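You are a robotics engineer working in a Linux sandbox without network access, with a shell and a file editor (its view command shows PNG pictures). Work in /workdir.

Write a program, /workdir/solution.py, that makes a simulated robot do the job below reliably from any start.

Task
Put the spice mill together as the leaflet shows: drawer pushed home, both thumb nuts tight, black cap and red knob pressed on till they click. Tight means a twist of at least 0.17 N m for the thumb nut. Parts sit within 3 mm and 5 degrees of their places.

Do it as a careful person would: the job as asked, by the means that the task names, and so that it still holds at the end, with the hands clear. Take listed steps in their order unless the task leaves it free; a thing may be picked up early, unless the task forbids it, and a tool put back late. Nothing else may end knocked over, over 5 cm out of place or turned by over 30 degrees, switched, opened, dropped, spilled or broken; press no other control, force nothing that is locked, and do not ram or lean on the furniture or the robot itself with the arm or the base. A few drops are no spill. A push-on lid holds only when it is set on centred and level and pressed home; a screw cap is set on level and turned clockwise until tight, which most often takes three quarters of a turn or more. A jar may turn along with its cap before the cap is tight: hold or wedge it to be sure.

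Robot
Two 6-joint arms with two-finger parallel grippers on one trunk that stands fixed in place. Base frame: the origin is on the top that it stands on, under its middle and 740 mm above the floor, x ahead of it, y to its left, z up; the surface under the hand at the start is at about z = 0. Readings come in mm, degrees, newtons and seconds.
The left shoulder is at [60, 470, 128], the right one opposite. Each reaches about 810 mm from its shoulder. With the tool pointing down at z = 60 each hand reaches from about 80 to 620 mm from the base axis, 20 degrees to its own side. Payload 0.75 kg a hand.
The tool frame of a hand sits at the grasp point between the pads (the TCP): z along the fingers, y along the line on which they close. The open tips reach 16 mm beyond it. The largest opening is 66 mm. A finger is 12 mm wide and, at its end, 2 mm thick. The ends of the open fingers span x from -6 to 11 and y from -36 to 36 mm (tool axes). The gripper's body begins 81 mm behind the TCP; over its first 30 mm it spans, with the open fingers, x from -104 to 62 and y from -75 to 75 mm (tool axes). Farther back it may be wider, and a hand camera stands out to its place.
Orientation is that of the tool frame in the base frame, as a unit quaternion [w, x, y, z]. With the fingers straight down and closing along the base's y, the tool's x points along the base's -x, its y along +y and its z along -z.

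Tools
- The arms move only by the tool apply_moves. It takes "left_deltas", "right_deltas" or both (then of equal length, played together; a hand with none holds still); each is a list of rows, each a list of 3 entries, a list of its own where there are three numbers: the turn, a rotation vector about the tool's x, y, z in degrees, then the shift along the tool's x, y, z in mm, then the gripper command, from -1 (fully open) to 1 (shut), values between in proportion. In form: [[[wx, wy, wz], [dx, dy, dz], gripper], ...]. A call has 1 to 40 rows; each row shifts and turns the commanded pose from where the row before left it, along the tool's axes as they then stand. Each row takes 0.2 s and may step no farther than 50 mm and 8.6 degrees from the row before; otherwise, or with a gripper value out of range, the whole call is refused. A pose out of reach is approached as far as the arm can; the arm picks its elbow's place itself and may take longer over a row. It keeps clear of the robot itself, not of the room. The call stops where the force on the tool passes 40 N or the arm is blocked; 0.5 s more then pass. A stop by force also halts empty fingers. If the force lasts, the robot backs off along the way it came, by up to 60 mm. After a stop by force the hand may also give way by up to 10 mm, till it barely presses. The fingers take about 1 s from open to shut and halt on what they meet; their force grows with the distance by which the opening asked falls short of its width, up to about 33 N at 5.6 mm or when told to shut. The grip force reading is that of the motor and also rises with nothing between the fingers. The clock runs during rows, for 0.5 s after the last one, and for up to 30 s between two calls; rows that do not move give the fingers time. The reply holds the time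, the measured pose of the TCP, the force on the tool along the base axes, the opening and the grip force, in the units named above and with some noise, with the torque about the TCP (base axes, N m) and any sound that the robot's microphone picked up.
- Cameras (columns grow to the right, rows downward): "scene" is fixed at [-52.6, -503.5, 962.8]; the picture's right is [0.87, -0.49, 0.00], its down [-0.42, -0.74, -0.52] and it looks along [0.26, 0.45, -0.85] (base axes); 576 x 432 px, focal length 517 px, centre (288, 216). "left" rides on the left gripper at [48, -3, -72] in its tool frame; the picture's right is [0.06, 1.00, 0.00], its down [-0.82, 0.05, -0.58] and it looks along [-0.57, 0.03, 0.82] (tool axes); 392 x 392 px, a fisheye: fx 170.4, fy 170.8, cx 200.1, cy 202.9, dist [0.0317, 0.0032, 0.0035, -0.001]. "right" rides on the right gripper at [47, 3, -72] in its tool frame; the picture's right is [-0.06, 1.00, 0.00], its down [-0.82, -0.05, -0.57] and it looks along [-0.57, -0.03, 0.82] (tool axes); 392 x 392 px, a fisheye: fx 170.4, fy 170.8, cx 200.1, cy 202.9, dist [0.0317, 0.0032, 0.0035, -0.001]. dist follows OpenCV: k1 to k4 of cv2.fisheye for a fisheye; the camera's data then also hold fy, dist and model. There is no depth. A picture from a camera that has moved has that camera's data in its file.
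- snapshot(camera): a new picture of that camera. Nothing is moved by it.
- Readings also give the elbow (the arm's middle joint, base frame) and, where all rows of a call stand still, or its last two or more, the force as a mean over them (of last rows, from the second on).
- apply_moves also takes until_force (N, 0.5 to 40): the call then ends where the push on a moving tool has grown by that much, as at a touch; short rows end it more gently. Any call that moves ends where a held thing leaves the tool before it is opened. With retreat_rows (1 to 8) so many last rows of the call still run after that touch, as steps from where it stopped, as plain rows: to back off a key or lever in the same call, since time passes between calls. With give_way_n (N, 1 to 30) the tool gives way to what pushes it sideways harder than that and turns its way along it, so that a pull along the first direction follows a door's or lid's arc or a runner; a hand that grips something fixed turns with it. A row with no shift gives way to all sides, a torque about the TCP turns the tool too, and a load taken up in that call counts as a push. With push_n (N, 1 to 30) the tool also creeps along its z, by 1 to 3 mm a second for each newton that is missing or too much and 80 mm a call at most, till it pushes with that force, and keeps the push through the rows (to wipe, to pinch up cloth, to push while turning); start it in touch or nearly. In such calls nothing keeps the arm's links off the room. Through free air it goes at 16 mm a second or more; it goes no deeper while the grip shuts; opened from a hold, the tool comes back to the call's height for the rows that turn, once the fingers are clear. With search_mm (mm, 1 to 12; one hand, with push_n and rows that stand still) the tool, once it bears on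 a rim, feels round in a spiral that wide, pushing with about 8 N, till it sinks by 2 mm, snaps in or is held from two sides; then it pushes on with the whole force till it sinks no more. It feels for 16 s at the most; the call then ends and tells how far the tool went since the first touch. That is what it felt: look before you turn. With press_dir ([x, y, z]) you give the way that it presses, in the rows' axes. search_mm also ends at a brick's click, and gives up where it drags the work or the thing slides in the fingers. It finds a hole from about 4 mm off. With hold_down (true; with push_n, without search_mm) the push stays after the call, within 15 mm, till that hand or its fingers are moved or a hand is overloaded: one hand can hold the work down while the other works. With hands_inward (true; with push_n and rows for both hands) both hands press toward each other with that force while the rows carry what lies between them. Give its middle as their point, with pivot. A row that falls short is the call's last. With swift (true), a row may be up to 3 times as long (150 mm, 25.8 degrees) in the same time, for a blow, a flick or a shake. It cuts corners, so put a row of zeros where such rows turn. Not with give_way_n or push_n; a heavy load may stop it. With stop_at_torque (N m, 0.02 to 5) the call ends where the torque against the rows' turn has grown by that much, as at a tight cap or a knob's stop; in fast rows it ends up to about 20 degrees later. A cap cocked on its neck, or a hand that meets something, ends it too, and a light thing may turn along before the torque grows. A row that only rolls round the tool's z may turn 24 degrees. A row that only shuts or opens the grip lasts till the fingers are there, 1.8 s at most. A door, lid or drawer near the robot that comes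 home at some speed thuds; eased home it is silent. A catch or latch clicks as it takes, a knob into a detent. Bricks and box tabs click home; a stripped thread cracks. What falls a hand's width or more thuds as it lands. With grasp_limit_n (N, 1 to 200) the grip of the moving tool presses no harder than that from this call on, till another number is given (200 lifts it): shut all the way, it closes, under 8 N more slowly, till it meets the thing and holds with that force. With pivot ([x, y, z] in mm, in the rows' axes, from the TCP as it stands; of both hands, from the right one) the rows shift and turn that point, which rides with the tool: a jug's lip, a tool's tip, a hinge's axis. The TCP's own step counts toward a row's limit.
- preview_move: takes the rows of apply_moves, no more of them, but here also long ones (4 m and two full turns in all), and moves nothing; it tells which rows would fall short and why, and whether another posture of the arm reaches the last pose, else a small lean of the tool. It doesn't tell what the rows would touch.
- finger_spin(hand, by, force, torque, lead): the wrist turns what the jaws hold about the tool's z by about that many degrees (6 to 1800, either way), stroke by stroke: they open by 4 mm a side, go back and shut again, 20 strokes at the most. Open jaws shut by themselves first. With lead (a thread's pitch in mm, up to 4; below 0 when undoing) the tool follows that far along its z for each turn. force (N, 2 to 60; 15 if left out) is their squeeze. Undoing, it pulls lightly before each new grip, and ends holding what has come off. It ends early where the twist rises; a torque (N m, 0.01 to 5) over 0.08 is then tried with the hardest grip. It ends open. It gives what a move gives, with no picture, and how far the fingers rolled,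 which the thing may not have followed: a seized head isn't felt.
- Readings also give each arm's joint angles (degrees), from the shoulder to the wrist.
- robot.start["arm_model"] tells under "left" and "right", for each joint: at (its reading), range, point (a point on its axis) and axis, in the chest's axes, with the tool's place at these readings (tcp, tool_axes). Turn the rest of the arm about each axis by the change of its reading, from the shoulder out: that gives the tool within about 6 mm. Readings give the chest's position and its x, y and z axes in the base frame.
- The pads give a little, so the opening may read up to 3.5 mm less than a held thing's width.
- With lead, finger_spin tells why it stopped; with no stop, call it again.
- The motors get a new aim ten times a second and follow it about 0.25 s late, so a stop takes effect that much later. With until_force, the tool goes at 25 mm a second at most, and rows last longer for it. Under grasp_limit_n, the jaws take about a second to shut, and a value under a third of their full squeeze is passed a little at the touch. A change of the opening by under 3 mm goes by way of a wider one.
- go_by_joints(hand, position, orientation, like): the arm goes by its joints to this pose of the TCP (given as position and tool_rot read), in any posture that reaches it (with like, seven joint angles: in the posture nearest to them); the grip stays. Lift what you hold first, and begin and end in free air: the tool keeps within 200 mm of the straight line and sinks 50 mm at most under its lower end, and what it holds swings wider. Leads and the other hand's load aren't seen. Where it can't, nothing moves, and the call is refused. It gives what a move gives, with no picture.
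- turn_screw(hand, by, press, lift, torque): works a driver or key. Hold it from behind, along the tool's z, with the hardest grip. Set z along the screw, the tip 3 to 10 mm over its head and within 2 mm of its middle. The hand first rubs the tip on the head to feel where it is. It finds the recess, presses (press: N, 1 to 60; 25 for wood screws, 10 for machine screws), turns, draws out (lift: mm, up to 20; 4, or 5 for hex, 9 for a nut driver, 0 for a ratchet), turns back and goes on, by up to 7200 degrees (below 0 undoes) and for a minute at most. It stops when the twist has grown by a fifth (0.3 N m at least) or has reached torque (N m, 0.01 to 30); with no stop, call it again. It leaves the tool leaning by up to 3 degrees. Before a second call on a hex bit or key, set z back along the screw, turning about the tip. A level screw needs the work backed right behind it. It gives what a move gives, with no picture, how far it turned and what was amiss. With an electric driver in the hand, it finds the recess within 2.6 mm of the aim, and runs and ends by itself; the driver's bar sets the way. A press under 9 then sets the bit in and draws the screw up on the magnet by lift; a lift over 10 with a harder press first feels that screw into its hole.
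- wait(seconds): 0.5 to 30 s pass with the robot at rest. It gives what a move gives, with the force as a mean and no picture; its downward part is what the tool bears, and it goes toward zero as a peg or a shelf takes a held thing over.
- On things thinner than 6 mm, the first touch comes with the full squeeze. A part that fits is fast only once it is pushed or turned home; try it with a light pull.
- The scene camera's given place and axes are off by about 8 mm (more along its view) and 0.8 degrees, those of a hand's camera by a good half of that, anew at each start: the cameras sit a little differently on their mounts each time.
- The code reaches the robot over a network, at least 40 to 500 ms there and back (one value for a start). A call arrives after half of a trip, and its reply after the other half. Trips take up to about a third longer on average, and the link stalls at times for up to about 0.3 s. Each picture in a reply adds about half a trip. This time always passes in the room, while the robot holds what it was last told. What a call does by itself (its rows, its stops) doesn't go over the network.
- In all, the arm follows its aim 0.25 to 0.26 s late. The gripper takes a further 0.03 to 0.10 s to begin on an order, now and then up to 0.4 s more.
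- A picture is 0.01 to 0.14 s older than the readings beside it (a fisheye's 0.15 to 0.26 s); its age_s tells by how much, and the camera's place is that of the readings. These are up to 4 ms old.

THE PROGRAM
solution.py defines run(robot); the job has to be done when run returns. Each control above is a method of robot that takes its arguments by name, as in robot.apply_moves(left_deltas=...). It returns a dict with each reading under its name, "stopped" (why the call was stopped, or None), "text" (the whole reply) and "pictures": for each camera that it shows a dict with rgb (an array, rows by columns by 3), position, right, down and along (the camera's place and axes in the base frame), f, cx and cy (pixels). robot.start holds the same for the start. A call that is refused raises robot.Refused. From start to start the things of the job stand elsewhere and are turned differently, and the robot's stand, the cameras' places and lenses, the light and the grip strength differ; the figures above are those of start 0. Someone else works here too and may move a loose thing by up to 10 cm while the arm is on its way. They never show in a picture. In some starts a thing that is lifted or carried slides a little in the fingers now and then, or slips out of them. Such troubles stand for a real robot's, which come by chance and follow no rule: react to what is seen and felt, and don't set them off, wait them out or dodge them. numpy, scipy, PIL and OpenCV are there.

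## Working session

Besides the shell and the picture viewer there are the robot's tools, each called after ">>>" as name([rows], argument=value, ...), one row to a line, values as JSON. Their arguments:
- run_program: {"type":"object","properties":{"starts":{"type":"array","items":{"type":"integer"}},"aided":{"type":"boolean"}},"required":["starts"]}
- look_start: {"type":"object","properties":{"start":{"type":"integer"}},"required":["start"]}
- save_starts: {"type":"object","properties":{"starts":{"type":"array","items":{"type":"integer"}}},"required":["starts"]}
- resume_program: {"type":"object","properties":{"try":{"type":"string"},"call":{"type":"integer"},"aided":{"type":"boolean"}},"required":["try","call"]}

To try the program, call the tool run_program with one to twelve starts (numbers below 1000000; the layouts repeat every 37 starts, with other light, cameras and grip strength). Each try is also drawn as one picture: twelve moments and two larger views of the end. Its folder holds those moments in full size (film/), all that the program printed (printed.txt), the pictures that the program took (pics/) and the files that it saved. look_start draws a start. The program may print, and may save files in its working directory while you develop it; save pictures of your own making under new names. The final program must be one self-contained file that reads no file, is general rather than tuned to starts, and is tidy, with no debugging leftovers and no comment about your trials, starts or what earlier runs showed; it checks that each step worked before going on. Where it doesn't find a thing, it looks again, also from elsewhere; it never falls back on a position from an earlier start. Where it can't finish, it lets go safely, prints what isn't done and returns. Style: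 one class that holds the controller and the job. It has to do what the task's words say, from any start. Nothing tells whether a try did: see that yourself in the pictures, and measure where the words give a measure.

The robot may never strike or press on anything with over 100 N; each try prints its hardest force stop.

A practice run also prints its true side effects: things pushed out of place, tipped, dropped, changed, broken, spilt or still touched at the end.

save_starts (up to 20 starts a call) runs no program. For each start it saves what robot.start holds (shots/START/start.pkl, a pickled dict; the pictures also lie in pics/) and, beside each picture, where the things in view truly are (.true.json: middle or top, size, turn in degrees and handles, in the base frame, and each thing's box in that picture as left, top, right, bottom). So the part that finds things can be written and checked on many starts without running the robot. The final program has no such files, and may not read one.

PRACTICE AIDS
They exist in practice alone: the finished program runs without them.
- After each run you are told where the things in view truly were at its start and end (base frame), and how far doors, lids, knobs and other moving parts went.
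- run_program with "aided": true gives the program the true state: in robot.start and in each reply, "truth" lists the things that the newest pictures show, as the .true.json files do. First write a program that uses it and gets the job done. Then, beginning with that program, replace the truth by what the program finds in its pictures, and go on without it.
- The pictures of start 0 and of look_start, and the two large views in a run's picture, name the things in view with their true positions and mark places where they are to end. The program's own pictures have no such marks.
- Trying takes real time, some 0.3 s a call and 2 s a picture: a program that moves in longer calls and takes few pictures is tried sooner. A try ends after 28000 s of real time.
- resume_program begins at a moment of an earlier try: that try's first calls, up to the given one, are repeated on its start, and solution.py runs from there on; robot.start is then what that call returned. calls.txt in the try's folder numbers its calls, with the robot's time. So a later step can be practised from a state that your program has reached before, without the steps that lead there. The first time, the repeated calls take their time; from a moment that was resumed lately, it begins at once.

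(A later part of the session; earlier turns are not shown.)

```bash
cd /workdir; cat src/a_geom.py src/c_arm.py src/f_parts.py src/k_pick.py
```

```text
"""Puts the spice mill together in the order of its leaflet.

Lengths are in mm and angles in degrees; a pose is a 4 x 4 matrix. The parts are
found by fitting the edges of their models to the hand cameras' pictures.
"""
from contextlib import suppress
from types import SimpleNamespace as Record

import cv2
import numpy as np
from scipy.optimize import least_squares
from scipy.spatial import cKDTree
from scipy.spatial.transform import Rotation

X, Y, Z = np.eye(3)
norm = np.linalg.norm


# ---------------------------------------------------------------- geometry

def unit(v):
    return v / np.maximum(norm(v, axis=-1, keepdims=True), 1e-9)


def rot(vector):
    vector = np.radians(np.asarray(vector, float))
    if vector.ndim == 1:
        return cv2.Rodrigues(vector)[0]
    return Rotation.from_rotvec(vector).as_matrix()


def rotvec(matrix):
    return np.degrees(Rotation.from_matrix(matrix[..., :3, :3]).as_rotvec())


def pose(position=(0, 0, 0), rotation=np.eye(3)):
    out = np.zeros(np.shape(position)[:-1] + (4, 4))
    out[..., :3, :3], out[..., :3, 3], out[..., 3, 3] = rotation, position, 1
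    return out


def shift(x=0.0, y=0.0, z=0.0):
    return pose((x, y, z))


def turn(vector, about=(0, 0, 0)):
    rotation = rot(vector)
    return pose(about - rotation @ about, rotation)


def inv(frame):
    back = np.swapaxes(frame[..., :3, :3], -1, -2)
    return pose(-(back @ frame[..., :3, 3:])[..., 0], back)


def apply(frame, points):
    """Points of a frame in the outer frame; a stack of frames gives a stack of results."""
    origin = frame[:3, 3] if frame.ndim == 2 else frame[:, None, :3, 3]
    return np.asarray(points, float) @ np.swapaxes(frame[..., :3, :3], -1, -2) + origin


def nudge(frame, step, about=(0, 0, 0)):
    """Shifts by step[:3] and turns by step[3:] round a point of the frame, in outer axes."""
    return shift(*step[:3]) @ turn(step[3:], apply(frame, about)) @ frame


def angle(a, b):
    return float(np.degrees(np.arccos(np.clip(unit(a) @ unit(b), -1, 1))))


def swing(a, b):
    """The shortest rotation vector that takes direction a to direction b."""
    return unit(np.cross(a, b)) * angle(a, b)


def heading(v):
    return float(np.degrees(np.arctan2(v[1], v[0])))


def wrap(degrees, period=360.0):
    return (degrees + period / 2) % period - period / 2


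def hand_rotation(yaw, lean=0.0):
    """Fingers down; the hand camera looks toward yaw, and the fingers lean that way."""
    return rot(Z * yaw) @ rot(-Y * lean) @ np.diag([-1.0, 1.0, -1.0])


def between(a, b, share):
    return pose(a[:3, 3] + share * (b - a)[:3, 3],
                rot(share * rotvec(b[:3, :3] @ a[:3, :3].T)) @ a[:3, :3])


def tilt_of(frame):
    return angle(frame[:3, 2], Z)


# ---------------------------------------------------------------- arm kinematics

UPPER_ARM = np.array([59.55, 0.0, 300.0])
FOREARM = 300.0
WRIST_TO_TCP = 199.7
JOINT_LOW = np.array([-150.0, -100.0, 16.0, -150.0, 8.0, -174.0])
JOINT_HIGH = np.array([150.0, 69.0, 170.0, 150.0, 123.0, 174.0])
FLANGE_TO_TOOL = np.array([[0.0, 0.0, 1.0], [0.0, 1.0, 0.0], [-1.0, 0.0, 0.0]])


def arm_chain(shoulder, q):
    """The elbow, the wrist and the tool's pose; joints are counted as on the right arm."""
    q = np.asarray(q, float).T[..., None]
    upper = rot(Z * q[0]) @ rot(Y * q[1])
    fore = upper @ rot(Y * (q[2] - 90))
    tool = fore @ rot(X * q[3]) @ rot(Y * q[4]) @ rot(X * q[5]) @ FLANGE_TO_TOOL
    elbow = shoulder + upper @ UPPER_ARM
    wrist = elbow + FOREARM * fore[..., 0]
    return elbow, wrist, pose(wrist + WRIST_TO_TCP * tool[..., 2], tool)


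def solve_arm(shoulder, tool):
    """Joint angles with the elbow up and the wrist bent down; None when out of reach."""
    wrist = tool[:3, 3] - WRIST_TO_TCP * tool[:3, 2] - shoulder
    out, span, upper = np.hypot(wrist[0], wrist[1]), norm(wrist), norm(UPPER_ARM)
    if not 60 < span < upper + FOREARM:
        return None
    crook = np.degrees(np.arctan2(UPPER_ARM[0], UPPER_ARM[2]))
    rise = np.arccos((upper ** 2 + span ** 2 - FOREARM ** 2) / (2 * upper * span))
    bend = np.arccos((span ** 2 - upper ** 2 - FOREARM ** 2) / (2 * upper * FOREARM))
    q0 = heading(wrist)
    q1 = np.degrees(np.arctan2(out, wrist[2]) - rise) - crook
    q2 = np.degrees(bend) + crook
    m = (rot(Z * q0) @ rot(Y * (q1 + q2 - 90))).T @ tool[:3, :3] @ FLANGE_TO_TOOL.T
    hand = np.degrees([np.arctan2(m[1, 0], -m[2, 0]), np.arccos(np.clip(m[0, 0], -1, 1)),
                       np.arctan2(m[0, 1], m[0, 2])])
    return np.array([q0, q1, q2, *hand])


# ---------------------------------------------------------------- the things on the table

STUDS = (-42.0, 42.0)
CRANK_THROW, NUT_WIDTH = 70.0, 24.6
DRAWER_NOSE, DRAWER_KNOB = np.array([0, 55.5, 0]), np.array([0, -55, 18.5])
SPINDLE_SQUARE, KNOB_ON_CRANK = np.array([0, 0, 164.5]), shift(CRANK_THROW, 0, 4)
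HUB = 6 * Z
DROOPING_CRANK = shift(z=153) @ turn(3.5 * Y, HUB)
LEAFLET_LEAN, SPINDLE_LYING = 27.0, 96.0
LOOK_ALIKES = {'drawer': ((Z, 9 * Y), (Y, 17.7 * Z)), 'ring burr': ((X, 11.4 * Z),),
               'hopper': ((X, 23 * Z),), 'thumb nut': ((X, 9.5 * Z),), 'black cap': ((X, 7 * Z),),
               'crank': ((X, 2 * Z), (Z, 35 * X)), 'red knob': ((X, 18 * Z),)}
UPSIDE_DOWN_BONUS = {'thumb nut': 0.11, 'black cap': 0.02}
END_TO_END = {'drawer': (35.5, 23), 'bridge': (8, 5), 'thumb nut': (14, 0), 'spacer': (17.5, 3),
              'crank': (14, 4), 'red knob': (36, 0), 'black cap': (15.5, 0)}
LEEWAY = {'hopper': 7.5, 'bridge': 7.5, 'spacer': 10, 'crank': 7.5, 'red knob': 7.5, 'black cap': 5}
HOLDERS = {'spindle': shift(70, 75, 6), 'bridge': shift(-43, 15, 25)}

MILL = shape([box((-70, 70), (-115, 60), (0, 12)), box((-52.2, 52.2), (-52.2, 52.2), (12, 80)),
              box((-36, 36), (-52.25, -52.2), (57, 72)),
              box((-25, 25), (-25, 25), (74, 80), cut=True), rod(18, 52, 74, cut=True),
              box((-29.7, 29.7), (-52.2, 44), (12, 52), cut=True, mouth=-Y),
              rod(8, 55, 64), rod(4.5, 57, 64, cut=True)]
             + [rod(6, 80, 127.5, at=(x, 0)) for x in STUDS]
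             + [rod(3, 127.5, 148, at=(x, 0)) for x in STUDS], 5.0, 45)
WORKS_BOARD = shape([box((-120, 120), (-115, 115), (0, 17))], 9.0, 8)
CRANK_BOARD = shape([box((-100, 100), (-80, 80), (0, 10))], 7.0, 8)
LEAFLET = shape([box((-210, 210), (0, 1), (0, 297))], 12.0, 4)

DRAWER = shape([box((-27.7, 27.7), (-33.2, 55.5), (0, 35.5)),
                box((-29.4, 29.4), (-37.7, -33.2), (0, 35.5)),
                box((-23.9, 23.9), (-33.2, 51.8), (3.7, 35.5), cut=True),
                lathe([(-55, 4.5), (-52.3, 7.4), (-37.7, 3.2)], at=(0, 18.5), axis=1)], 4.0, 45)
RING = shape([rod(16.7, 0, 8.7), box((-24, 24), (-24, 24), (8.7, 14)), rod(18.5, 14, 26),
              lathe([(0, 13), (26, 15)], cut=True)], 3.0)
SPINDLE = shape([rod(4, 0, 8.5), lathe([(8.5, 13), (21, 13), (36.6, 6)]), rod(4.1, 36.6, 95.3),
                 box((-3, 3), (-3, 3), (95.3, 110.6)), rod(2.6, 110.6, 121)], 2.5)
SPINDLE_HEAD = shape([rod(4.1, 80, 95.3)] + SPINDLE.solids[3:], 1.5)
HOPPER = shape([lathe([(0, 22.4), (10.5, 22.4), (27, 28.3), (45.5, 29)]),
                lathe([(0, 20.2), (10.5, 20.2), (27, 26.3), (45.5, 27.4)], cut=True)], 3.5, 60)
BRIDGE = shape([box((-54, 54), (-11, 11), (0, 8)), rod(4.4, 0, 8, cut=True)]
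               + [rod(3.4, 0, 8, at=(x, 0), cut=True) for x in STUDS], 3.0)
NUT = shape([rod(7, 0, 5), rod(12.4, 5, 14), rod(3, 0, 14, cut=True)], 2.0)
SPACER = shape([rod(9, 0, 17.5), rod(4.4, 0, 17.5, cut=True)], 2.0)
CRANK = shape([rod(11, 0, 14), box((0, 71), (-7.9, 7.9), (0, 4)), rod(7.9, 0, 4, at=(71, 0)),
               rod(3.8, 4, 19, at=(CRANK_THROW, 0)), rod(2.5, 19, 21, at=(CRANK_THROW, 0), edges=False),
               box((-3.1, 3.1), (-3.1, 3.1), (0, 14), cut=True)], 2.5)
KNOB = shape([lathe([(0, 9), (16, 9), (21, 12), (30.3, 12.6), (36, 8)]), rod(3.7, 0, 0.4)], 2.2)
CRANK_WITH_KNOB = shape(CRANK.solids[:3] + [lathe([(4, 9), (20, 9), (25, 12), (34.3, 12.6), (40, 8)],
                                                  at=(CRANK_THROW, 0))], 2.5)
CAP = shape([rod(7.7, 0, 13.3), lathe([(13.3, 6), (16, 1)], edges=False), rod(2.8, 0, 0.4)], 1.8)

MILL_BULK = shape([box((-54, 54), (-54, 54), (0, 82), edges=False),
                   box((-56, 56), (-28, 28), (82, 150), edges=False)], probes=8)
POLE = shape([rod(55, 0, 90, edges=False), rod(32, 90, 900, edges=False)])
ARM_BASE = shape([rod(105, 0, 25, edges=False), rod(75, 25, 170, edges=False)])
OTHER_WORK = shape([box((100, 900), (235, 700), (0, 130), edges=False)])
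UNSURVEYED = shape([box((100, 900), (-900, 900), (0, 150), edges=False),
                    box((520, 900), (-900, 900), (0, 270), edges=False)])


def hold(grip, width, yaws=range(0, 360, 15), frame=np.eye(3)):
    """A way to hold a part: at grip, where it is width wide, with the hand at one of the yaws
    round the z axis of frame."""
    return dict(grip=np.array(grip, float), width=width, yaws=yaws, frame=frame)


def other_holds(part):
    """Holds for a part that lies so that the usual one fails: by its flange, or end to end."""
    if part.form is RING:
        return [hold(11.4 * Z, 48, range(0, 360, 90))]
    if part.name not in END_TO_END or not 50 < tilt_of(part.place) < 130:
        return []
    length, rise = END_TO_END[part.name]
    up = unit(part.place[2, :3] * (1, 1, 0))
    return [hold(length / 2 * Z + rise * up, length, (0, 180), np.array([np.cross(Z, up), Z, up]).T)]


def part_list():
    """The parts in the leaflet's order.

    tone is the part's lightness, redness and yellowness against the table. seat is its place on
    the mill, and period the turn after which it fits again. stops are the heights over the seat
    at which it meets something, and rest that to which it sinks without force.
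    """
    def part(name, form, tone, seat, period, usual_hold, stops, rest=0):
        return Record(name=name, form=form, tone=tone, seat=shift(*seat), period=period,
                      usual_hold=usual_hold, stops=stops, rest=rest, holder=HOLDERS.get(name),
                      flips=[turn(180 * axis, about) for axis, about in LOOK_ALIKES.get(name, ())],
                      clicks=form is KNOB or form is CAP, place=None, held=None, move=None,
                      blanks=[], rise=0, known_pitch=False, askew=False, lost=False, offered=False,
                      seated=False, done=False, **usual_hold)

    brass, by_rim = (0.8, 0.09, 0.55), hold(9.5 * Z, NUT_WIDTH)
    return [
        part('drawer', DRAWER, (0.88, 0.12, 0.24), (0, -19.5, 15), 360,
             hold((0, -14, 25), 55.4, (90,)), ()),
        part('ring burr', RING, (0.72, 0.01, 0), (0, 0, 67), 90, hold(25.5 * Z, 37), (50, 14)),
        part('spindle', SPINDLE, (0.5, 0.09, 0.2), (0, 0, 56.5), 90, hold(88 * Z, 8.2), (35.5,)),
        part('hopper', HOPPER, (0.45, 0.27, 0.45), (0, 0, 81), 0, hold(38 * Z, 57.5), (97.5, 12)),
        part('bridge', BRIDGE, (0.47, 0.01, 0), (0, 0, 127.5), 180, hold(4 * Z, 22, (0, 180)), (50,)),
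        part('thumb nut', NUT, brass, (STUDS[0], 0, 135.5), 0, by_rim, (12.5,), 5.5),
        part('thumb nut', NUT, brass, (STUDS[1], 0, 135.5), 0, by_rim, (12.5,), 5.5),
        part('spacer', SPACER, (1.3, 0.01, 0), (0, 0, 135.5), 0, hold(11 * Z, 18), (42,)),
        part('crank', CRANK, (0.9, 0.01, 0), (0, 0, 153), 360, hold(11 * Z, 22), (24.5,)),
        part('red knob', KNOB, (0.67, 0.5, 0.18), (CRANK_THROW, 0, 157), 0, hold(26 * Z, 24.6),
             (17,), 3),
        part('black cap', CAP, (0.42, 0.01, 0), (0, 0, 167.5), 0, hold(9 * Z, 16), (10,), 3)]


def opening_for(part):
    return min(max(part.width + 15, 24), 66)


def way_out(part):
    """The direction in which a part comes off the mill."""
    return -Y if part.form is DRAWER else Z


def off_colour(part, tones):
    """How unlike the part's colour these tones are; about 1 is usual for the part itself."""
    light, red, yellow = part.tone
    return ((np.log(tones[..., 0] / light) / 0.35) ** 2 + ((tones[..., 1] - red) / 0.08) ** 2
            + ((tones[..., 2] - yellow) / (0.07 + 0.35 * yellow)) ** 2)

    # ------------------------------------------------------------ measuring close up

    def refit(self, part, views, spread, tilt):
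        """Fits a part that lies on the table to pictures; says how well it fits."""
        form, place = part.form, part.place
        if spread > 2:
            sigma = np.array([spread, spread, 1.5, tilt, tilt, 4 * (part.period > 0)])
            place, _ = self.home_in(views, form, place, sigma, 1.0 + spread / 3)
        backs = [inv(view.camera) for view in views]
        start = np.r_[apply(place, form.middle) - apply(part.place, form.middle),
                      rotvec(place @ inv(part.place))]
        found = fit_edges([(view, form, self.covers(view.camera)) for view in views],
                          lambda x: [back @ nudge(part.place, x, form.middle) for back in backs],
                          (3 * spread, 3 * spread, 1.5, tilt, tilt, 10), (3, 2, 1.5, 1.2, 1.2), start)
        part.place = nudge(part.place, found.x, form.middle)
        return found.score

    def fit_held(self, view, part, slack):
        """Measures how the part lies in the fingers, and looks wider where it has slid.

        It slides up or down rather than across, so the fit is made in a frame that hangs plumb.
        The camera sees pitch poorly; that of a part which stood level is known from the pick.
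        """
        down = -self.tool_at(view.arm)[2, :3]
        plumb = turn(-Y * heading(down[[2, 0]]))
        seen, held = Record(**{**vars(view), 'camera': plumb @ view.arm.mount}), plumb @ part.held
        back, item = inv(seen.camera), (view, part.form, self.covers(view.camera))

        def fit(slack, pitch, place):
            across = slack if part.form.reach > 40 else 0.4 + 0.2 * slack
            sigma = np.array([across, 0.5, slack, min(0.45 * pitch + 0.2, 0.7 * slack + 0.3), pitch, 1.5])
            if slack > 1:
                place, _ = self.home_in([seen], part.form, place, 0.7 * sigma, 2.5)
            start = np.r_[apply(place, part.grip) - apply(held, part.grip), rotvec(place @ inv(held))]
            found = fit_edges([item], lambda x: [back @ nudge(held, x, part.grip)], sigma,
                              (3, 2, 1.5, 1.2, 1.2), start)
            return found.score, inv(plumb) @ nudge(held, found.x, part.grip)

        score, part.held = fit(slack, 0.45 if part.known_pitch else 1.5 * slack, held)
        if score < 0.7 * part.usual_fit:
            turns = [pitch * Y for pitch in range(-48, 49, 12)]
            turns += [size * axis for size in (-7, 7, -16, 16) for axis in (X, Z) if part.period]
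            fits = [fit(5, 7.5, nudge(held, (0, 0, 0, *way), part.grip)) for way in turns]
            fits = [(wide - 0.002 * angle(place[:3, 2], part.held[:3, 2]), place)
                    for wide, place in fits]
            slid = fit(5, 0.45, held)
            wide, place = max(fits + [slid], key=lambda entry: entry[0] + 0.05 * (entry is slid))
            self.note('wide', (score, wide, part.usual_fit))
            if wide > score + 0.06:
                part.known_pitch &= place is slid[1]
                score, part.held = wide, place
        return score

    def fit_slide(self, view, spindle):
        """Measures only how far the held spindle has slid; its burr is lost against the ring."""
        item, seen = (view, SPINDLE_HEAD, ()), inv(view.arm.mount) @ spindle.held
        found = max((fit_edges([item], lambda x: [seen @ shift(z=x[0])], [4], (2, 1.5, 1.2), [start])
                     for start in (0, 4, -4, -8, -12)),
                    key=lambda fit: fit.score - 0.008 * abs(fit.x[0]))
        spindle.held = spindle.held @ shift(z=found.x[0])
        return found.score

    def move_mill(self, place):
        self.fixtures['mill'].place = place
        for part in self.parts:
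            if part.seated:
                part.place = place @ part.sits

    def assembly(self, view, place, but):
        """The edges that a view shows of the mill at a place and of what is on it, but for some."""
        seated = [part for part in self.parts if part.seated]
        things = [(MILL, pose())] + [(part.form, part.sits) for part in seated]
        covers = [(form, inv(view.camera) @ place @ sits) for form, sits in things]
        held, points, tangents = view.arm.holding, [], []
        if held is not None:
            covers.append((held.form, inv(view.arm.mount) @ held.held))
        for k, (form, sits) in enumerate(things):
            if k == 0 or not any(seated[k - 1] is other for other in but):
                found = visible_edges(view, form, covers[k][1], covers[:k] + covers[k + 1:])
                points.append(apply(sits, found[0]))
                tangents.append(found[1] @ sits[:3, :3].T)
        return wire(points, tangents, 100 * Z)

    def fit_mill(self, view, slack, but=None):
        """Measures where the mill lies as seen from this hand; but is a part not to go by.

        Nor does the crank serve, for it turns freely.
        """
        place, back = self.fixtures['mill'].place, inv(view.camera)
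        but = [but, self.part(CRANK), self.part(KNOB)]

        def fit(form, guess, spread):
            start = np.r_[apply(guess, form.middle) - apply(place, form.middle),
                          rotvec(guess @ inv(place))]
            found = fit_edges([(view, form, ())], lambda x: [back @ nudge(place, x, form.middle)],
                              spread * np.array([2, 2, 2, .5, .5, .7]), (4, 3, 2, 1.5, 1.2), start)
            return found.score, nudge(place, found.x, form.middle)

        edges = self.assembly(view, place, but)
        fits = [fit(edges, place, slack)]
        for spread in (3, 5, 8, 8, 12):
            if max(score for score, _ in fits) < 0.24 or spread <= max(slack, 3):
                guess, _ = self.home_in([view], edges, place,
                                        spread * np.array([1, 1, .6, .15, .15, .25]), 1 + spread / 3)
                fits.append(fit(edges, guess, spread))
        score, guess = max(fits, key=lambda entry: entry[0])
        if norm(apply(guess, edges.middle) - apply(place, edges.middle)) > 2:
            score, guess = fit(self.assembly(view, guess, but), guess, max(slack, 5))
        if score < 0.17 and fit(self.assembly(view, guess, self.parts), guess, max(slack, 5))[0] < 0.16:
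            self.mill_lost = True
            raise Trouble('the mill is not where it was')
        self.move_mill(guess)
        return score

    def crank_heading(self):
        return heading(apply(self.part(CRANK).sits, CRANK_THROW * X))

    def turn_crank(self, yaw):
        """Notes which way the crank, and with it the knob's seat, points on the mill."""
        crank, knob = self.part(CRANK), self.part(KNOB)
        crank.sits = turn(Z * yaw) @ DROOPING_CRANK
        knob.sits = knob.seat = crank.sits @ KNOB_ON_CRANK
        self.move_mill(self.fixtures['mill'].place)

    def fit_crank(self, view):
        """Measures where the crank points; says whether the picture makes that clear."""
        crank, knob, mill = self.part(CRANK), self.part(KNOB), self.fixtures['mill'].place
        form = CRANK_WITH_KNOB if knob.seated else CRANK
        back, covers = inv(view.camera), self.covers(view.camera, [crank, knob])

        def fit(yaw):
            rest = mill @ turn(Z * yaw) @ DROOPING_CRANK
            guess, _ = self.home_in([view], form, rest, np.array([1.5, 1.5, .7, .4, .4, 3]), 2.0, 120)
            start = np.r_[apply(guess, HUB) - apply(rest, HUB), rotvec(guess @ inv(rest))]
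            found = fit_edges([(view, form, covers)], lambda x: [back @ nudge(rest, x, HUB)],
                              (1.5, 1.5, 0.7, 0.8, 0.8, 8), (3, 2, 1.5, 1.2), start)
            place = nudge(rest, found.x, HUB)
            merit = evidence(view, form, back @ place, covers) + found.score - 0.002 * found.oddness
            return merit, heading(apply(inv(mill) @ place, CRANK_THROW * X))

        fits = [fit(self.crank_heading() + yaw) for yaw in (-4, 0, 4, *range(0, 360, 8))]
        merit, yaw = max(fits)
        rival = max(other for other, way in fits if abs(wrap(way - yaw)) > 25)
        clear = merit > max(rival + 0.08, 0.3)
        self.note('crank', (merit, rival, yaw), crank)
        if clear:
            self.turn_crank(yaw)
        return clear

    def fit_pin(self, view, knob):
        """Measures the held knob's seat on the crank, which the knob and the fingers partly hide."""
        crank, back = self.part(CRANK), inv(view.camera) @ self.fixtures['mill'].place
        covers = self.covers(view.camera, [crank]) + [(KNOB, inv(view.arm.mount) @ knob.held)]
        found = fit_edges([(view, CRANK, covers)], lambda x: [back @ nudge(crank.sits, x, HUB)],
                          (1, 1, 0.5, 0.5, 0.5, 1.5), (3, 2, 1.5, 1.2))
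        knob.seat = nudge(crank.sits, found.x, HUB) @ KNOB_ON_CRANK

    # ------------------------------------------------------------ picking up

    def check_on(self, arm, part, spread):
        """Measures a part that the hand is closing in on."""
        before = part.place
        tilt = 3.0 if tilt_of(before) > 6 else 0.2 if part.holder is not None else 1.0
        view = self.look(arm)
        score = part.usual_fit = self.refit(part, [view], spread, tilt)
        part.place = self.unsunk(part.form, part.place, view, 4.5)
        self.note('check', score, part)
        if score < (0.04 if part.form is SPINDLE else 0.12):
            part.place, part.lost = before, True
            raise Trouble('the %s is no longer there' % part.name)

    def pick(self, arm, part, grasp):
        self.take_turn(arm)
        self.set_opening(arm, opening_for(part))
        self.travel(arm, part.place @ grasp @ shift(z=-APPROACH))
        self.check_on(arm, part, 5)
        for _ in range(3):
            tool = part.place @ grasp
            self.reach(arm, tool @ shift(z=-18), tool[:3, 2], 1.2)
            self.check_on(arm, part, 3)
            if norm((inv(self.tool_at(arm)) @ part.place @ grasp)[:2, 3]) < 1.3:
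                break
        self.close_in(arm, part.place @ grasp)
        self.check_on(arm, part, 2)
        held = inv(self.tool_at(arm)) @ part.place
        part.known_pitch = tilt_of(part.place) < 7 and len(part.yaws) > 4
        if part.known_pitch:
            pitch = swing(held[:3, 2], self.tool_at(arm)[2, :3])[1]
            held = nudge(held, (0, 0, 0, 0, pitch * min(1, 20 / part.form.reach), 0), part.grip)
        self.set_opening(arm, 0, grasp_limit_n=200)
        self.note('shut', arm.width, part)
        if abs(arm.width - part.width) > 4:
            part.lost, part.rise = True, 2 * (arm.width > part.width)
            raise Trouble('the fingers missed the %s' % part.name)
        held[1, 3] -= apply(held, part.grip)[1]
        part.held, part.place, part.askew, arm.holding = held, None, False, part
        self.lift(arm, 30 if part.holder is None else 45)
        if part.form is not SPINDLE:
            score = self.fit_held(self.look(arm), part, 2.0)
            self.note('held', score, part)

    def release(self, arm, part):
        self.relax(arm)
        self.set_opening(arm, part.width + 9)
        part.place, part.holder, arm.holding = self.tool_at(arm) @ part.held, None, None

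    def set_down(self, arm, part, goal):
        self.travel(arm, shift(z=40) @ goal @ inv(part.held))
        self.fit_held(self.look(arm), part, 2.0)
        self.reach(arm, shift(z=14) @ goal @ inv(part.held), -Z, 2.0)
        self.go_on(arm, shift(z=-3) @ goal @ inv(part.held))
        self.release(arm, part)
        part.lost = True
        if abs(self.tool_at(arm)[2, 1]) > 0.3:
            self.glide(arm, self.tool_at(arm) @ shift(z=-30), 10)
        self.lift(arm, 40)

    def fetch(self, part):
        """Gets the part into a hand that can put it on the mill; gives that arm and the
        goal, as seen from the part's seat."""
        for _ in range(7):
            if not any(arm.holding is part for arm in self.arms):
                if part.lost:
                    self.look_for(part)
                part.move = self.plan(part)
                self.pick(part.move.arm, part, part.move.grasp)
            arm = part.move.arm
            self.take_turn(arm)
            if not part.move.final:
                self.set_down(arm, part, part.move.goal)
                continue
            goals, entries = self.seat_goals(part)
            costs = self.put_costs(arm, part, goals, entries, inv(part.held)[None], -2)
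            if np.isfinite(costs.min()):
                return arm, inv(self.seat_of(part)) @ goals[costs.argmin()]
            self.put_aside()
        raise Trouble('the %s does not come to lie well' % part.name)
```

```bash
cd /workdir; cat src/j_plan.py src/m_screw.py src/n_drawer.py
```

```text
    # ------------------------------------------------------------ choosing a grasp

    def posture_costs(self, arm, tools, backs, width, but=(), room=0.2):
        """How awkward and how tight each pose of the tool is, with the way back from it."""
        costs, rows, joints = np.full(len(tools), np.inf), [], []
        for row in np.flatnonzero(tools[:, 2, 2] < -0.6):
            near = self.joints_for(arm, tools[row], 3.0)
            far = None if near is None else self.joints_for(arm, backs[row], 3.0)
            if far is not None and np.abs(far - near).max() < 60:
                rows.append(row)
                joints.append([near, (2 * near + far) / 3, far])
        if rows:
            q = np.array(joints)
            gaps = self.clearance(arm, q.reshape(-1, 6), width, but).reshape(-1, 3).min(1)
            awkward = (np.maximum(q[..., 2] - 135, 0) / 12 + np.maximum(q[..., 4] - 108, 0) / 8
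                       + np.maximum(25 - q[..., 4], 0) / 8 + np.maximum(48 - q[..., 2], 0) / 10
                       + np.maximum(np.abs(q[..., 5]) - 140, 0) / 20) ** 2
            tight = 0.5 * np.maximum(3.5 - gaps, 0) ** 2 + 0.05 * np.maximum(12 - gaps, 0)
            costs[rows] = np.where(gaps > room, awkward.max(1) + tight, np.inf)
        lean = np.degrees(np.arccos(np.clip(-tools[:, 2, 2], -1, 1)))
        return (costs + (lean / 25) ** 2 + arm.reluctance
                + self.whim * self.random.random(len(costs)))

    def grasps(self, part, place, leans):
        """Poses of the tool in the part's frame, raised where the tips would touch the floor."""
        tools = np.array([place @ pose(part.grip, part.frame @ hand_rotation(yaw, lean))
                          for lean in leans for yaw in part.yaws]) @ shift(-PAD_X, 0, -PAD_Z)
        half = opening_for(part) / 2
        tips = apply(tools, [(x, y, TIP) for x in (-1.1, 8.5)
                             for y in (-half - 6, -half, half, half + 6)])
        tools[:, 2, 3] += np.clip(2 - (tips[..., 2] - self.floor_at(tips)).min(1), part.rise, 5.5).round()
        return inv(place) @ tools

    def pick_costs(self, arm, part, place, grasps):
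        tools = place @ grasps
        kept, part.place = part.place, place
        costs = self.posture_costs(arm, tools, tools @ shift(z=-APPROACH), opening_for(part))
        part.place = kept
        end_on = (part.form is SPINDLE) * np.clip(grasps[:, 2, 0] - 0.1, 0, 0.3)
        tips = apply(grasps, [(x, side * (part.width / 2 + y), TIP) for x in (-1.1, 8.5)
                              for side in (-1, 1) for y in (2.5, 6, 10)])
        fouling = depth_in_shape(part.form, tips.reshape(-1, 3)).reshape(len(tips), -1).max(1)
        return costs + (tools[:, 2, 1] / 0.25) ** 2 + 20 * end_on + 2 * np.clip(fouling + 2, 0, 2)

    def put_costs(self, arm, part, goals, entries, grasps, room=0.2):
        """For each goal of the part and each grasp; entries are where the part comes from."""
        tools, backs = ((np.array(a)[:, None] @ grasps).reshape(-1, 4, 4) for a in (goals, entries))
        _, first, index = np.unique(np.round(tools.reshape(-1, 16) + 0.00123, 2), axis=0,
                                    return_index=True, return_inverse=True)
        costs = self.posture_costs(arm, tools[first], backs[first], part.width + 7, [part], room)
        return costs[index].reshape(len(goals), -1)

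    def seat_of(self, part):
        return self.fixtures['mill'].place @ part.seat

    def seat_goals(self, part):
        """The ways that the part may sit on the mill, and where each one is entered."""
        seat = self.seat_of(part)
        if part.form is DRAWER:
            return [seat @ shift(y=-DRAWER_LEFT_OUT)], [seat @ shift(0, -DRAWER_ENTRY, 6)]
        goals = [seat @ turn(Z * yaw) for yaw in range(0, 360, part.period or 15)]
        return goals, [goal @ shift(z=part.stops[0] + 20) for goal in goals]

    def best_move(self, part, goals, entries, later=None):
        """The cheapest arm, grasp and goal for taking the part to one of the goals;
        for goals on the table, later is what each one costs afterwards."""
        best, leans = Record(cost=np.inf), STEEP_LEANS if tilt_of(part.place) > 35 else LEANS
        grasps = self.grasps(part, part.place, leans)
        if later is not None:
            grasps = np.vstack([grasps, self.grasps(part, goals[0], leans)])
        for arm in self.arms:
            picks = self.pick_costs(arm, part, part.place, grasps)
            rows = np.flatnonzero(picks < picks.min() + 12)
            if len(rows):
                costs = self.put_costs(arm, part, goals, entries, grasps[rows]) + picks[rows]
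                side_on = 20 * np.maximum(-grasps[rows, 2, 0] - 0.5, 0)
                costs = costs + (side_on if later is None else later[:, None])
                goal, grasp = np.unravel_index(costs.argmin(), costs.shape)
                if costs.min() < best.cost:
                    best = Record(cost=costs.min(), arm=arm, grasp=grasps[rows[grasp]],
                                  goal=goals[goal], final=False)
        return best

    def free_places(self, part, rotations, most):
        """Places on the table or the crank board where the part, so turned, has room."""
        form, mill = part.form, self.fixtures['mill'].place
        spots = GROUND[60:165:11, 70:305:11].reshape(-1, 3)
        spots = spots[(self.floor_at(spots) < 11) & ~self.off_limits(spots + 30 * X)]
        if part.form is not DRAWER and not self.part(DRAWER).seated:
            spots = spots[norm(spots - apply(mill, -150 * Y), axis=1) > 70 + form.reach]
        things = [thing for thing in list(self.fixtures.values()) + self.parts
                  if thing is not part and thing.place is not None]
        taken = cKDTree(np.vstack([apply(thing.place, thing.form.points) for thing in things])[:, :2])
        outline = np.stack(np.meshgrid(*np.linspace(form.low, form.high, 5).T), -1).reshape(-1, 3)
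        floors = self.floor_at(spots)[:, None] * Z
        places = np.vstack([pose(spots + floors) @ self.resting(form, 0 * Z, rotation)
                            for rotation in rotations])
        room = taken.query(apply(places, outline)[..., :2], distance_upper_bound=30)[0].min(1)
        worth = np.minimum(room, 30) + self.random.uniform(0, 12, len(room))
        return [places[k] for k in np.argsort(-worth) if room[k] > 12][:most]

    def fringe_costs(self, places):
        """Costs of places from which a part that tips or rolls would soon be out of reach."""
        spots = np.array(places)[:, :2, 3]
        inner = np.min([norm(spots - arm.shoulder[:2], axis=1) for arm in self.arms], axis=0)
        return (np.maximum(260 - inner, 0) + np.maximum(200 - spots[:, 0], 0)) / 12

    def relay_move(self, part):
        """The best move to a free place from which the part can be taken to its seat."""
        period = part.period or 30
        places = self.free_places(part, [rot(Z * yaw) for yaw in range(0, period, 30)],
                                  200 if period == 360 else 25)
        if not places:
            return Record(cost=np.inf)
        later, grasps = np.full(len(places), np.inf), self.grasps(part, places[0], LEANS)
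        for arm in self.arms:
            seats = self.put_costs(arm, part, *self.seat_goals(part), grasps).min(0)
            rows = np.argsort(seats)[:min(40, np.isfinite(seats).sum())]
            if len(rows):
                later = np.minimum(later, [
                    (self.pick_costs(arm, part, place, grasps[rows]) + seats[rows]).min()
                    for place in places])
        later += self.fringe_costs(places) / 4
        rows = np.argsort(later)[:100 if period == 360 else 12]
        goals = [places[row] @ turn(Z * yaw) for row in rows for yaw in range(0, 360, period)]
        move = self.best_move(part, goals, shift(z=40) @ np.array(goals),
                              2 * np.repeat(later[rows], 360 // period))
        move.cost = move.cost / 2 + 3
        return move

    def aside_move(self, arm, part, grasp):
        """The best move to a free place with this grasp, leaving the part as upright as can be.

        A part that will not stand is laid down with its top toward the shoulder.
        """
        repose = SPINDLE_LYING if part.form is SPINDLE else 0
        slants = ([rot(X * side) for side in (-45, -35, -25, 0, 25, 35, 45)] if abs(grasp[2, 1]) > 0.7
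                  else [rot(Y * lean) for lean in range(-50, 51, 5)])
        rotations = np.array([hand_rotation(yaw, 0) @ slant @ grasp[:3, :3].T
                              for yaw in range(0, 360, 30) for slant in slants])
        odds = np.array([abs(tilt_of(rotation) - repose) for rotation in rotations])
        for band in range(0, 40, 11):
            chosen = rotations[np.abs(odds - odds.min() - band - 5) < 5.5]
            goals = np.array(self.free_places(part, chosen, 700) if len(chosen) else [])
            if len(goals):
                tilts = np.array([tilt_of(goal) for goal in goals])
                outward = (goals[:, :2, 2] * unit(goals[:, :2, 3] - arm.shoulder[:2])).sum(1)
                costs = (self.put_costs(arm, part, goals, shift(z=40) @ goals, grasp[None])[:, 0]
                         + np.abs(tilts - repose) / 4 + 5 * (tilts > 25) * (1 + outward)
                         + self.fringe_costs(goals))
                if np.isfinite(costs.min()):
                    return Record(cost=costs.min(), arm=arm, grasp=grasp, goal=goals[costs.argmin()],
                                  final=False)
        return Record(cost=np.inf)

    def tumble_move(self, part):
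        """A move that leaves a part more upright, or better placed, than it lies."""
        moves = [Record(cost=np.inf)]
        tilt = tilt_of(part.place[:3, :3] @ part.frame)
        for slant in range(45, -1, -9) if tilt > 45 else (0, 20, 40):
            grasps = self.grasps(part, part.place, (tilt - slant, slant - tilt))
            for arm in self.arms:
                picks = self.pick_costs(arm, part, part.place, grasps)
                for row in np.argsort(picks)[:min(2, np.isfinite(picks).sum())]:
                    moves.append(self.aside_move(arm, part, grasps[row]))
                    moves[-1].cost += picks[row]
            if sum(move.cost < 60 for move in moves) > 2:
                break
        return min(moves, key=lambda move: move.cost)

    def plan(self, part):
        """The part's next move: to its seat, or to a place from which that goes better."""
        vars(part).update(part.usual_hold)
        move = self.best_move(part, *self.seat_goals(part))
        move.final = True
        if move.cost > 4.5 + self.whim and part.form is not SPINDLE:
            move = min(move, self.relay_move(part), key=lambda move: move.cost)
        for way in [part.usual_hold] + other_holds(part):
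            if np.isinf(move.cost):
                vars(part).update(way)
                move = self.tumble_move(part)
        if np.isinf(move.cost):
            part.lost = True
            raise Trouble('no hand gets a hold of the %s' % part.name)
        self.note('plan', (move.cost, move.arm.name, move.final, np.degrees(np.arcsin(-move.grasp[2, 0]))))
        return move

    def share_out_nuts(self):
        """Gives each thumb nut the stud that it gets to best."""
        nuts = [part for part in self.parts if part.form is NUT]
        costs = []
        for _ in range(2):
            nuts[0].seat, nuts[1].seat = nuts[1].seat, nuts[0].seat
            costs.append(sum(min(self.best_move(nut, *self.seat_goals(nut)).cost, 8) for nut in nuts))
        if costs[0] < costs[1]:
            nuts[0].seat, nuts[1].seat = nuts[1].seat, nuts[0].seat

    # ------------------------------------------------------------ working on what is in place

    def stance_at(self, point, yaws, leans, opening, but, pads, sweep=0, back=None):
        """The arm and its pose in the mill's frame that put the pads best at a point of the mill.

        sweep is the roll that has to be free to either side; back is the way from the point to
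        where the hand comes from, if that is not along the fingers.
        """
        mill = self.fixtures['mill'].place
        stances = [(yaw, lean) for lean in leans for yaw in yaws]
        tools = np.array([mill @ pose(point, hand_rotation(*stance)) @ shift(*-np.array(pads))
                          for stance in stances])
        backs = tools @ shift(z=-RUN_UP - 17) if back is None else pose(mill[:3, :3] @ back) @ tools
        options = []
        for arm in self.free_arms():
            costs = self.posture_costs(arm, tools, backs, opening, but)
            for row in np.flatnonzero(np.isfinite(costs)):
                q = self.joints_for(arm, tools[row])
                rolled = q + np.outer(np.linspace(-sweep, sweep, 9), np.eye(6)[5])
                if np.abs(rolled[:, 5]).max() < 170:
                    gap = self.clearance(arm, rolled, opening, but).min() if sweep else 9
                    cost = (costs[row] + norm(q - arm.q) / 150 + 0.5 * max(6 - gap, 0) ** 2
                            + (sweep * stances[row][1] / 400) ** 2)
                    options.append((cost, arm, tools[row]))
        if not options:
            raise Trouble('no hand gets at the mill there')
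        _, arm, tool = min(options, key=lambda option: option[0])
        self.note('stance', (_, arm.name, (inv(mill) @ tool)[:3, 2], (inv(mill) @ tool)[:3, 0]))
        return arm, inv(mill) @ tool

    def straddle(self, arm, stance, opening):
        """Brings the open fingers down to a stance in the mill's frame, checking by eye."""
        mill = self.fixtures['mill']
        self.take_turn(arm)
        self.set_opening(arm, opening)
        self.travel(arm, mill.place @ stance @ shift(z=-RUN_UP - 17))
        self.fit_mill(self.look(arm), 5)
        for _ in range(3):
            self.reach(arm, mill.place @ stance @ shift(z=-17), (mill.place @ stance)[:3, 2], 1.0)
            self.fit_mill(self.look(arm), 2)
            miss = (inv(self.tool_at(arm)) @ mill.place @ stance)[:3, 3]
            self.note('straddle', miss)
            if norm(miss[:2]) < 1.2:
                break
        self.close_in(arm, mill.place @ stance)

    def roll(self, arm, opening, degrees, most, **options):
        """Sets the fingers, then turns the last joint alone."""
        count = int(np.ceil(abs(degrees) / most + 1e-6))
        reply = self.send(arm, [opening] + [turn(Z * degrees / count)] * count, **options)
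        arm.aim = arm.q if reply['stopped'] else arm.aim + degrees * np.eye(6)[5]
        return reply

    def wind_back(self, arm, stance, degrees):
        """Turns the open fingers to so far before a stance, and undoes the hand's drift from it."""
        goal = self.line_to(arm, self.fixtures['mill'].place @ stance)[-1] - degrees * np.eye(6)[5]
        self.roll(arm, NUT_GAP, goal[5] - arm.q[5], 24)
        for share in (0.6, 0.8, 0.8):
            drift = (self.tool_at(arm) - self.tool_at(arm, goal))[:3, 3]
            if norm(drift) > 2.7:
                self.follow(arm, [arm.q + share * (goal - arm.q)], 8)
                self.note('   recentre', (drift, (self.tool_at(arm) - self.tool_at(arm, goal))[:3, 3]))

    def stroke(self, arm, stance, degrees, most, **options):
        """Turns a nut by one stroke; says whether it was in the fingers, whether it resisted, and
        how far off its stance the hand has come."""
        self.wind_back(arm, stance, degrees / 2)
        reply = self.roll(arm, 0, degrees, most, **options)
        self.note('stroke', (degrees, bool(reply['stopped']), arm.width, (inv(self.fixtures['mill'].place @ stance) @ self.tool_at(arm))[:3, 3]))
        drift = (self.tool_at(arm) - self.fixtures['mill'].place @ stance)[:2, 3]
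        return abs(arm.width - NUT_WIDTH) < 3, bool(reply['stopped']), norm(drift)

    def nut_height(self, arm, stance, nut):
        """Opens the fingers round a nut, and looks how high it stands over its seat."""
        self.relax(arm)
        if norm((self.tool_at(arm) - self.fixtures['mill'].place @ stance)[:3, 3]) > 10:
            self.set_opening(arm, NUT_GAP)
            self.lift(arm, 25)
            self.straddle(arm, stance, NUT_GAP)
        self.wind_back(arm, stance, 0)
        if not self.fit_seated(self.look(arm), nut, nut.seat, 6):
            self.lift(arm)
            self.inspect(self.look(arm), nut, nut.seat)
            raise Trouble('the fingers came off the %s' % nut.name)
        return (nut.sits - nut.seat)[2, 3]

    def run_down(self, arm, stance, nut):
        """Spins a nut down its stud with long strokes and a light grip; gives the turn made."""
        turned = 0
        for count in range(32):
            held, stopped, drift = self.stroke(arm, stance, STROKE, 22, stop_at_torque=0.12,
                                               grasp_limit_n=12)
            turned += STROKE * (held and not stopped)
            due = stopped or turned >= THREAD_TURN
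            if due or not held or drift > 5.5 or count % 5 == 0:
                if self.nut_height(arm, stance, nut) < NUT_DOWN and due:
                    return turned
        raise Trouble('the %s does not run down' % nut.name)

    def tighten(self, arm, stance, nut, turned):
        """Turns a nut with short strokes and the hardest grip, till it has resisted three times
        or the fingers have slid round it for turns after the thread's end."""
        stops = 0
        for count in range(60):
            held, stopped, drift = self.stroke(arm, stance, 48, 3, stop_at_torque=0.25,
                                               grasp_limit_n=200)
            turned += 48 * (held and not stopped)
            if stopped or not held or drift > 5.5 or count % 8 == 7:
                stops += self.nut_height(arm, stance, nut) < NUT_DOWN + 0.5 and held and stopped
            if stops == 3 or turned > THREAD_TURN + 1000:
                return
        raise Trouble('the fingers do not stay on the %s' % nut.name)

    def screw_down(self, nut):
        arm, stance = self.stance_at(apply(nut.seat, 12 * Z), range(0, 360, 10), range(0, 17, 2),
                                     NUT_GAP, [nut], (1.5, 0, 10.5), STROKE / 2)
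        self.straddle(arm, stance, NUT_GAP)
        self.tighten(arm, stance, nut, self.run_down(arm, stance, nut))
        self.relax(arm)
        self.set_opening(arm, NUT_GAP)
        self.glide(arm, self.tool_at(arm) @ shift(z=-30), 10)
        if self.inspect(self.look(arm), nut, nut.seat, NUT_DOWN) > NUT_DOWN:
            raise Trouble('the %s does not get tight' % nut.name)

    def pinch(self, point, yaws, opening, but, twist=0):
        """Shuts the fingers round a point of the mill, which centres and squares what is there.

        They may then twist that round the spindle. Gives its width.
        """
        arm, stance = self.stance_at(point, yaws, LEANS, opening, but, (PAD_X, 0, PAD_Z))
        self.straddle(arm, stance, opening)
        self.set_opening(arm, 0)
        width = arm.width
        self.note('pinched', (arm.width, arm.force))
        if twist:
            self.glide(arm, self.fixtures['mill'].place @ turn(Z * twist) @ stance, 8)
            self.relax(arm)
        self.set_opening(arm, opening)
        self.glide(arm, self.tool_at(arm) @ shift(z=-30), 10)
        return width

    def right_spindle(self):
        """Stands the spindle upright by pinching its head, this way and that."""
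        for first in (0, 90, 0):
            with suppress(Trouble):
                self.pinch(SPINDLE_SQUARE, first + np.array([-25, 0, 25, 155, 180, 205]), 40,
                           [self.part(SPINDLE)])

    def square_spindle(self):
        """Turns the spindle till the fingers lie flat on its square, in line with the mill."""
        for twist in (0, 30, 0, 30, 0):
            width = self.pinch(SPINDLE_SQUARE, range(-twist, 360 - twist, 90), 22,
                               [self.part(SPINDLE)], twist)
            if twist == 0 and width < 5.4:
                return

    # ------------------------------------------------------------ the drawer

    def clear_the_way(self, part):
        """Moves a part aside if it lies where the drawer has to pass."""
        self.put_aside()
        if part.lost:
            self.look_for(part)
        x, y, z = apply(inv(self.fixtures['mill'].place) @ part.place, part.form.points).T
        if np.any((np.abs(x) < 35) & (y > -190) & (y < -50) & (z > 16)):
            move = self.relay_move(part)
            if np.isfinite(move.cost):
                self.pick(move.arm, part, move.grasp)
                self.set_down(move.arm, part, move.goal)

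    def slide_in(self, drawer):
        """Slides the drawer into its slot, nose first, as far as the fingers have room."""
        arm, goal = self.fetch(drawer)
        entry = shift(0, -DRAWER_ENTRY, 0.8) @ turn(-2 * X, DRAWER_NOSE)
        self.travel(arm, self.tool_for(drawer, shift(0, -14, 36) @ entry))
        self.measure(arm, drawer, entry, 5)
        self.align(arm, drawer, entry, 1.0, DOWN_AND_IN, DRAWER_NOSE)
        for step in (shift(y=17) @ entry @ turn(X, DRAWER_NOSE), goal @ shift(z=0.8)):
            for _ in range(2):
                self.go_on(arm, self.tool_for(drawer, step))
                short = -self.measure(arm, drawer, step, 4)[1, 3]
                if short < 6:
                    break
            else:
                break
        if step[1, 3] - short < entry[1, 3] + 10:
            for back in (3, 10):
                self.relax(arm)
                self.glide(arm, self.tool_for(drawer, shift(y=-back) @ entry), 8)
            raise Trouble('the drawer does not go into its slot')
        self.leave(arm, drawer, shift(y=step[1, 3] - short))
        self.inspect(self.look(arm), drawer, drawer.sits)

    def drawer_gap(self, drawer):
        """Looks how far the drawer stands out."""
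        knob = apply(self.fixtures['mill'].place @ drawer.seat, DRAWER_KNOB)
        return self.inspect(self.peer(knob, 75), drawer, drawer.seat, reach=84)

    def push_stance(self, drawer, gap):
        """The arm and the stance that push the drawer in farthest, and the gap that is left."""
        for left in range(0, max(int(gap) - 8, 1), 12):
            with suppress(Trouble):
                return *self.stance_at(apply(drawer.seat, DRAWER_KNOB - (left + 5) * Y),
                                       range(0, 181, 15), LEANS, 0, [drawer], (PAD_X, 0, 6),
                                       back=(left - gap - 14) * Y), left
        raise Trouble('no hand gets at the drawer')

    def push_home(self, drawer):
        """Pushes on the drawer's knob with the shut fingers."""
        mill, gap, beyond = self.fixtures['mill'], (drawer.seat - drawer.sits)[1, 3], 3
        for _ in range(5):
            arm, stance, left = self.push_stance(drawer, gap)
            start = shift(y=left - gap - 9) @ stance
            self.take_turn(arm)
            self.set_opening(arm, 45)
            self.travel(arm, mill.place @ shift(0, -12, 34) @ start)
            self.fit_mill(self.look(arm), 5)
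            self.set_opening(arm, 0)
            self.reach(arm, mill.place @ start, mill.place[:3, :3] @ DOWN_AND_IN, 1.2)
            self.go_on(arm, mill.place @ shift(y=beyond * (left == 0)) @ stance)
            self.note('pushed', ((inv(mill.place @ stance) @ self.tool_at(arm))[:3, 3], arm.force))
            self.relax(arm)
            self.glide(arm, mill.place @ shift(0, -16, 16) @ stance, 10)
            drawer.sits = drawer.seat @ shift(y=-left)
            gap, beyond = self.drawer_gap(drawer), beyond + 3 * (left == 0)
            if gap < 2 and left == 0:
                return
        raise Trouble('the drawer does not go home')
```

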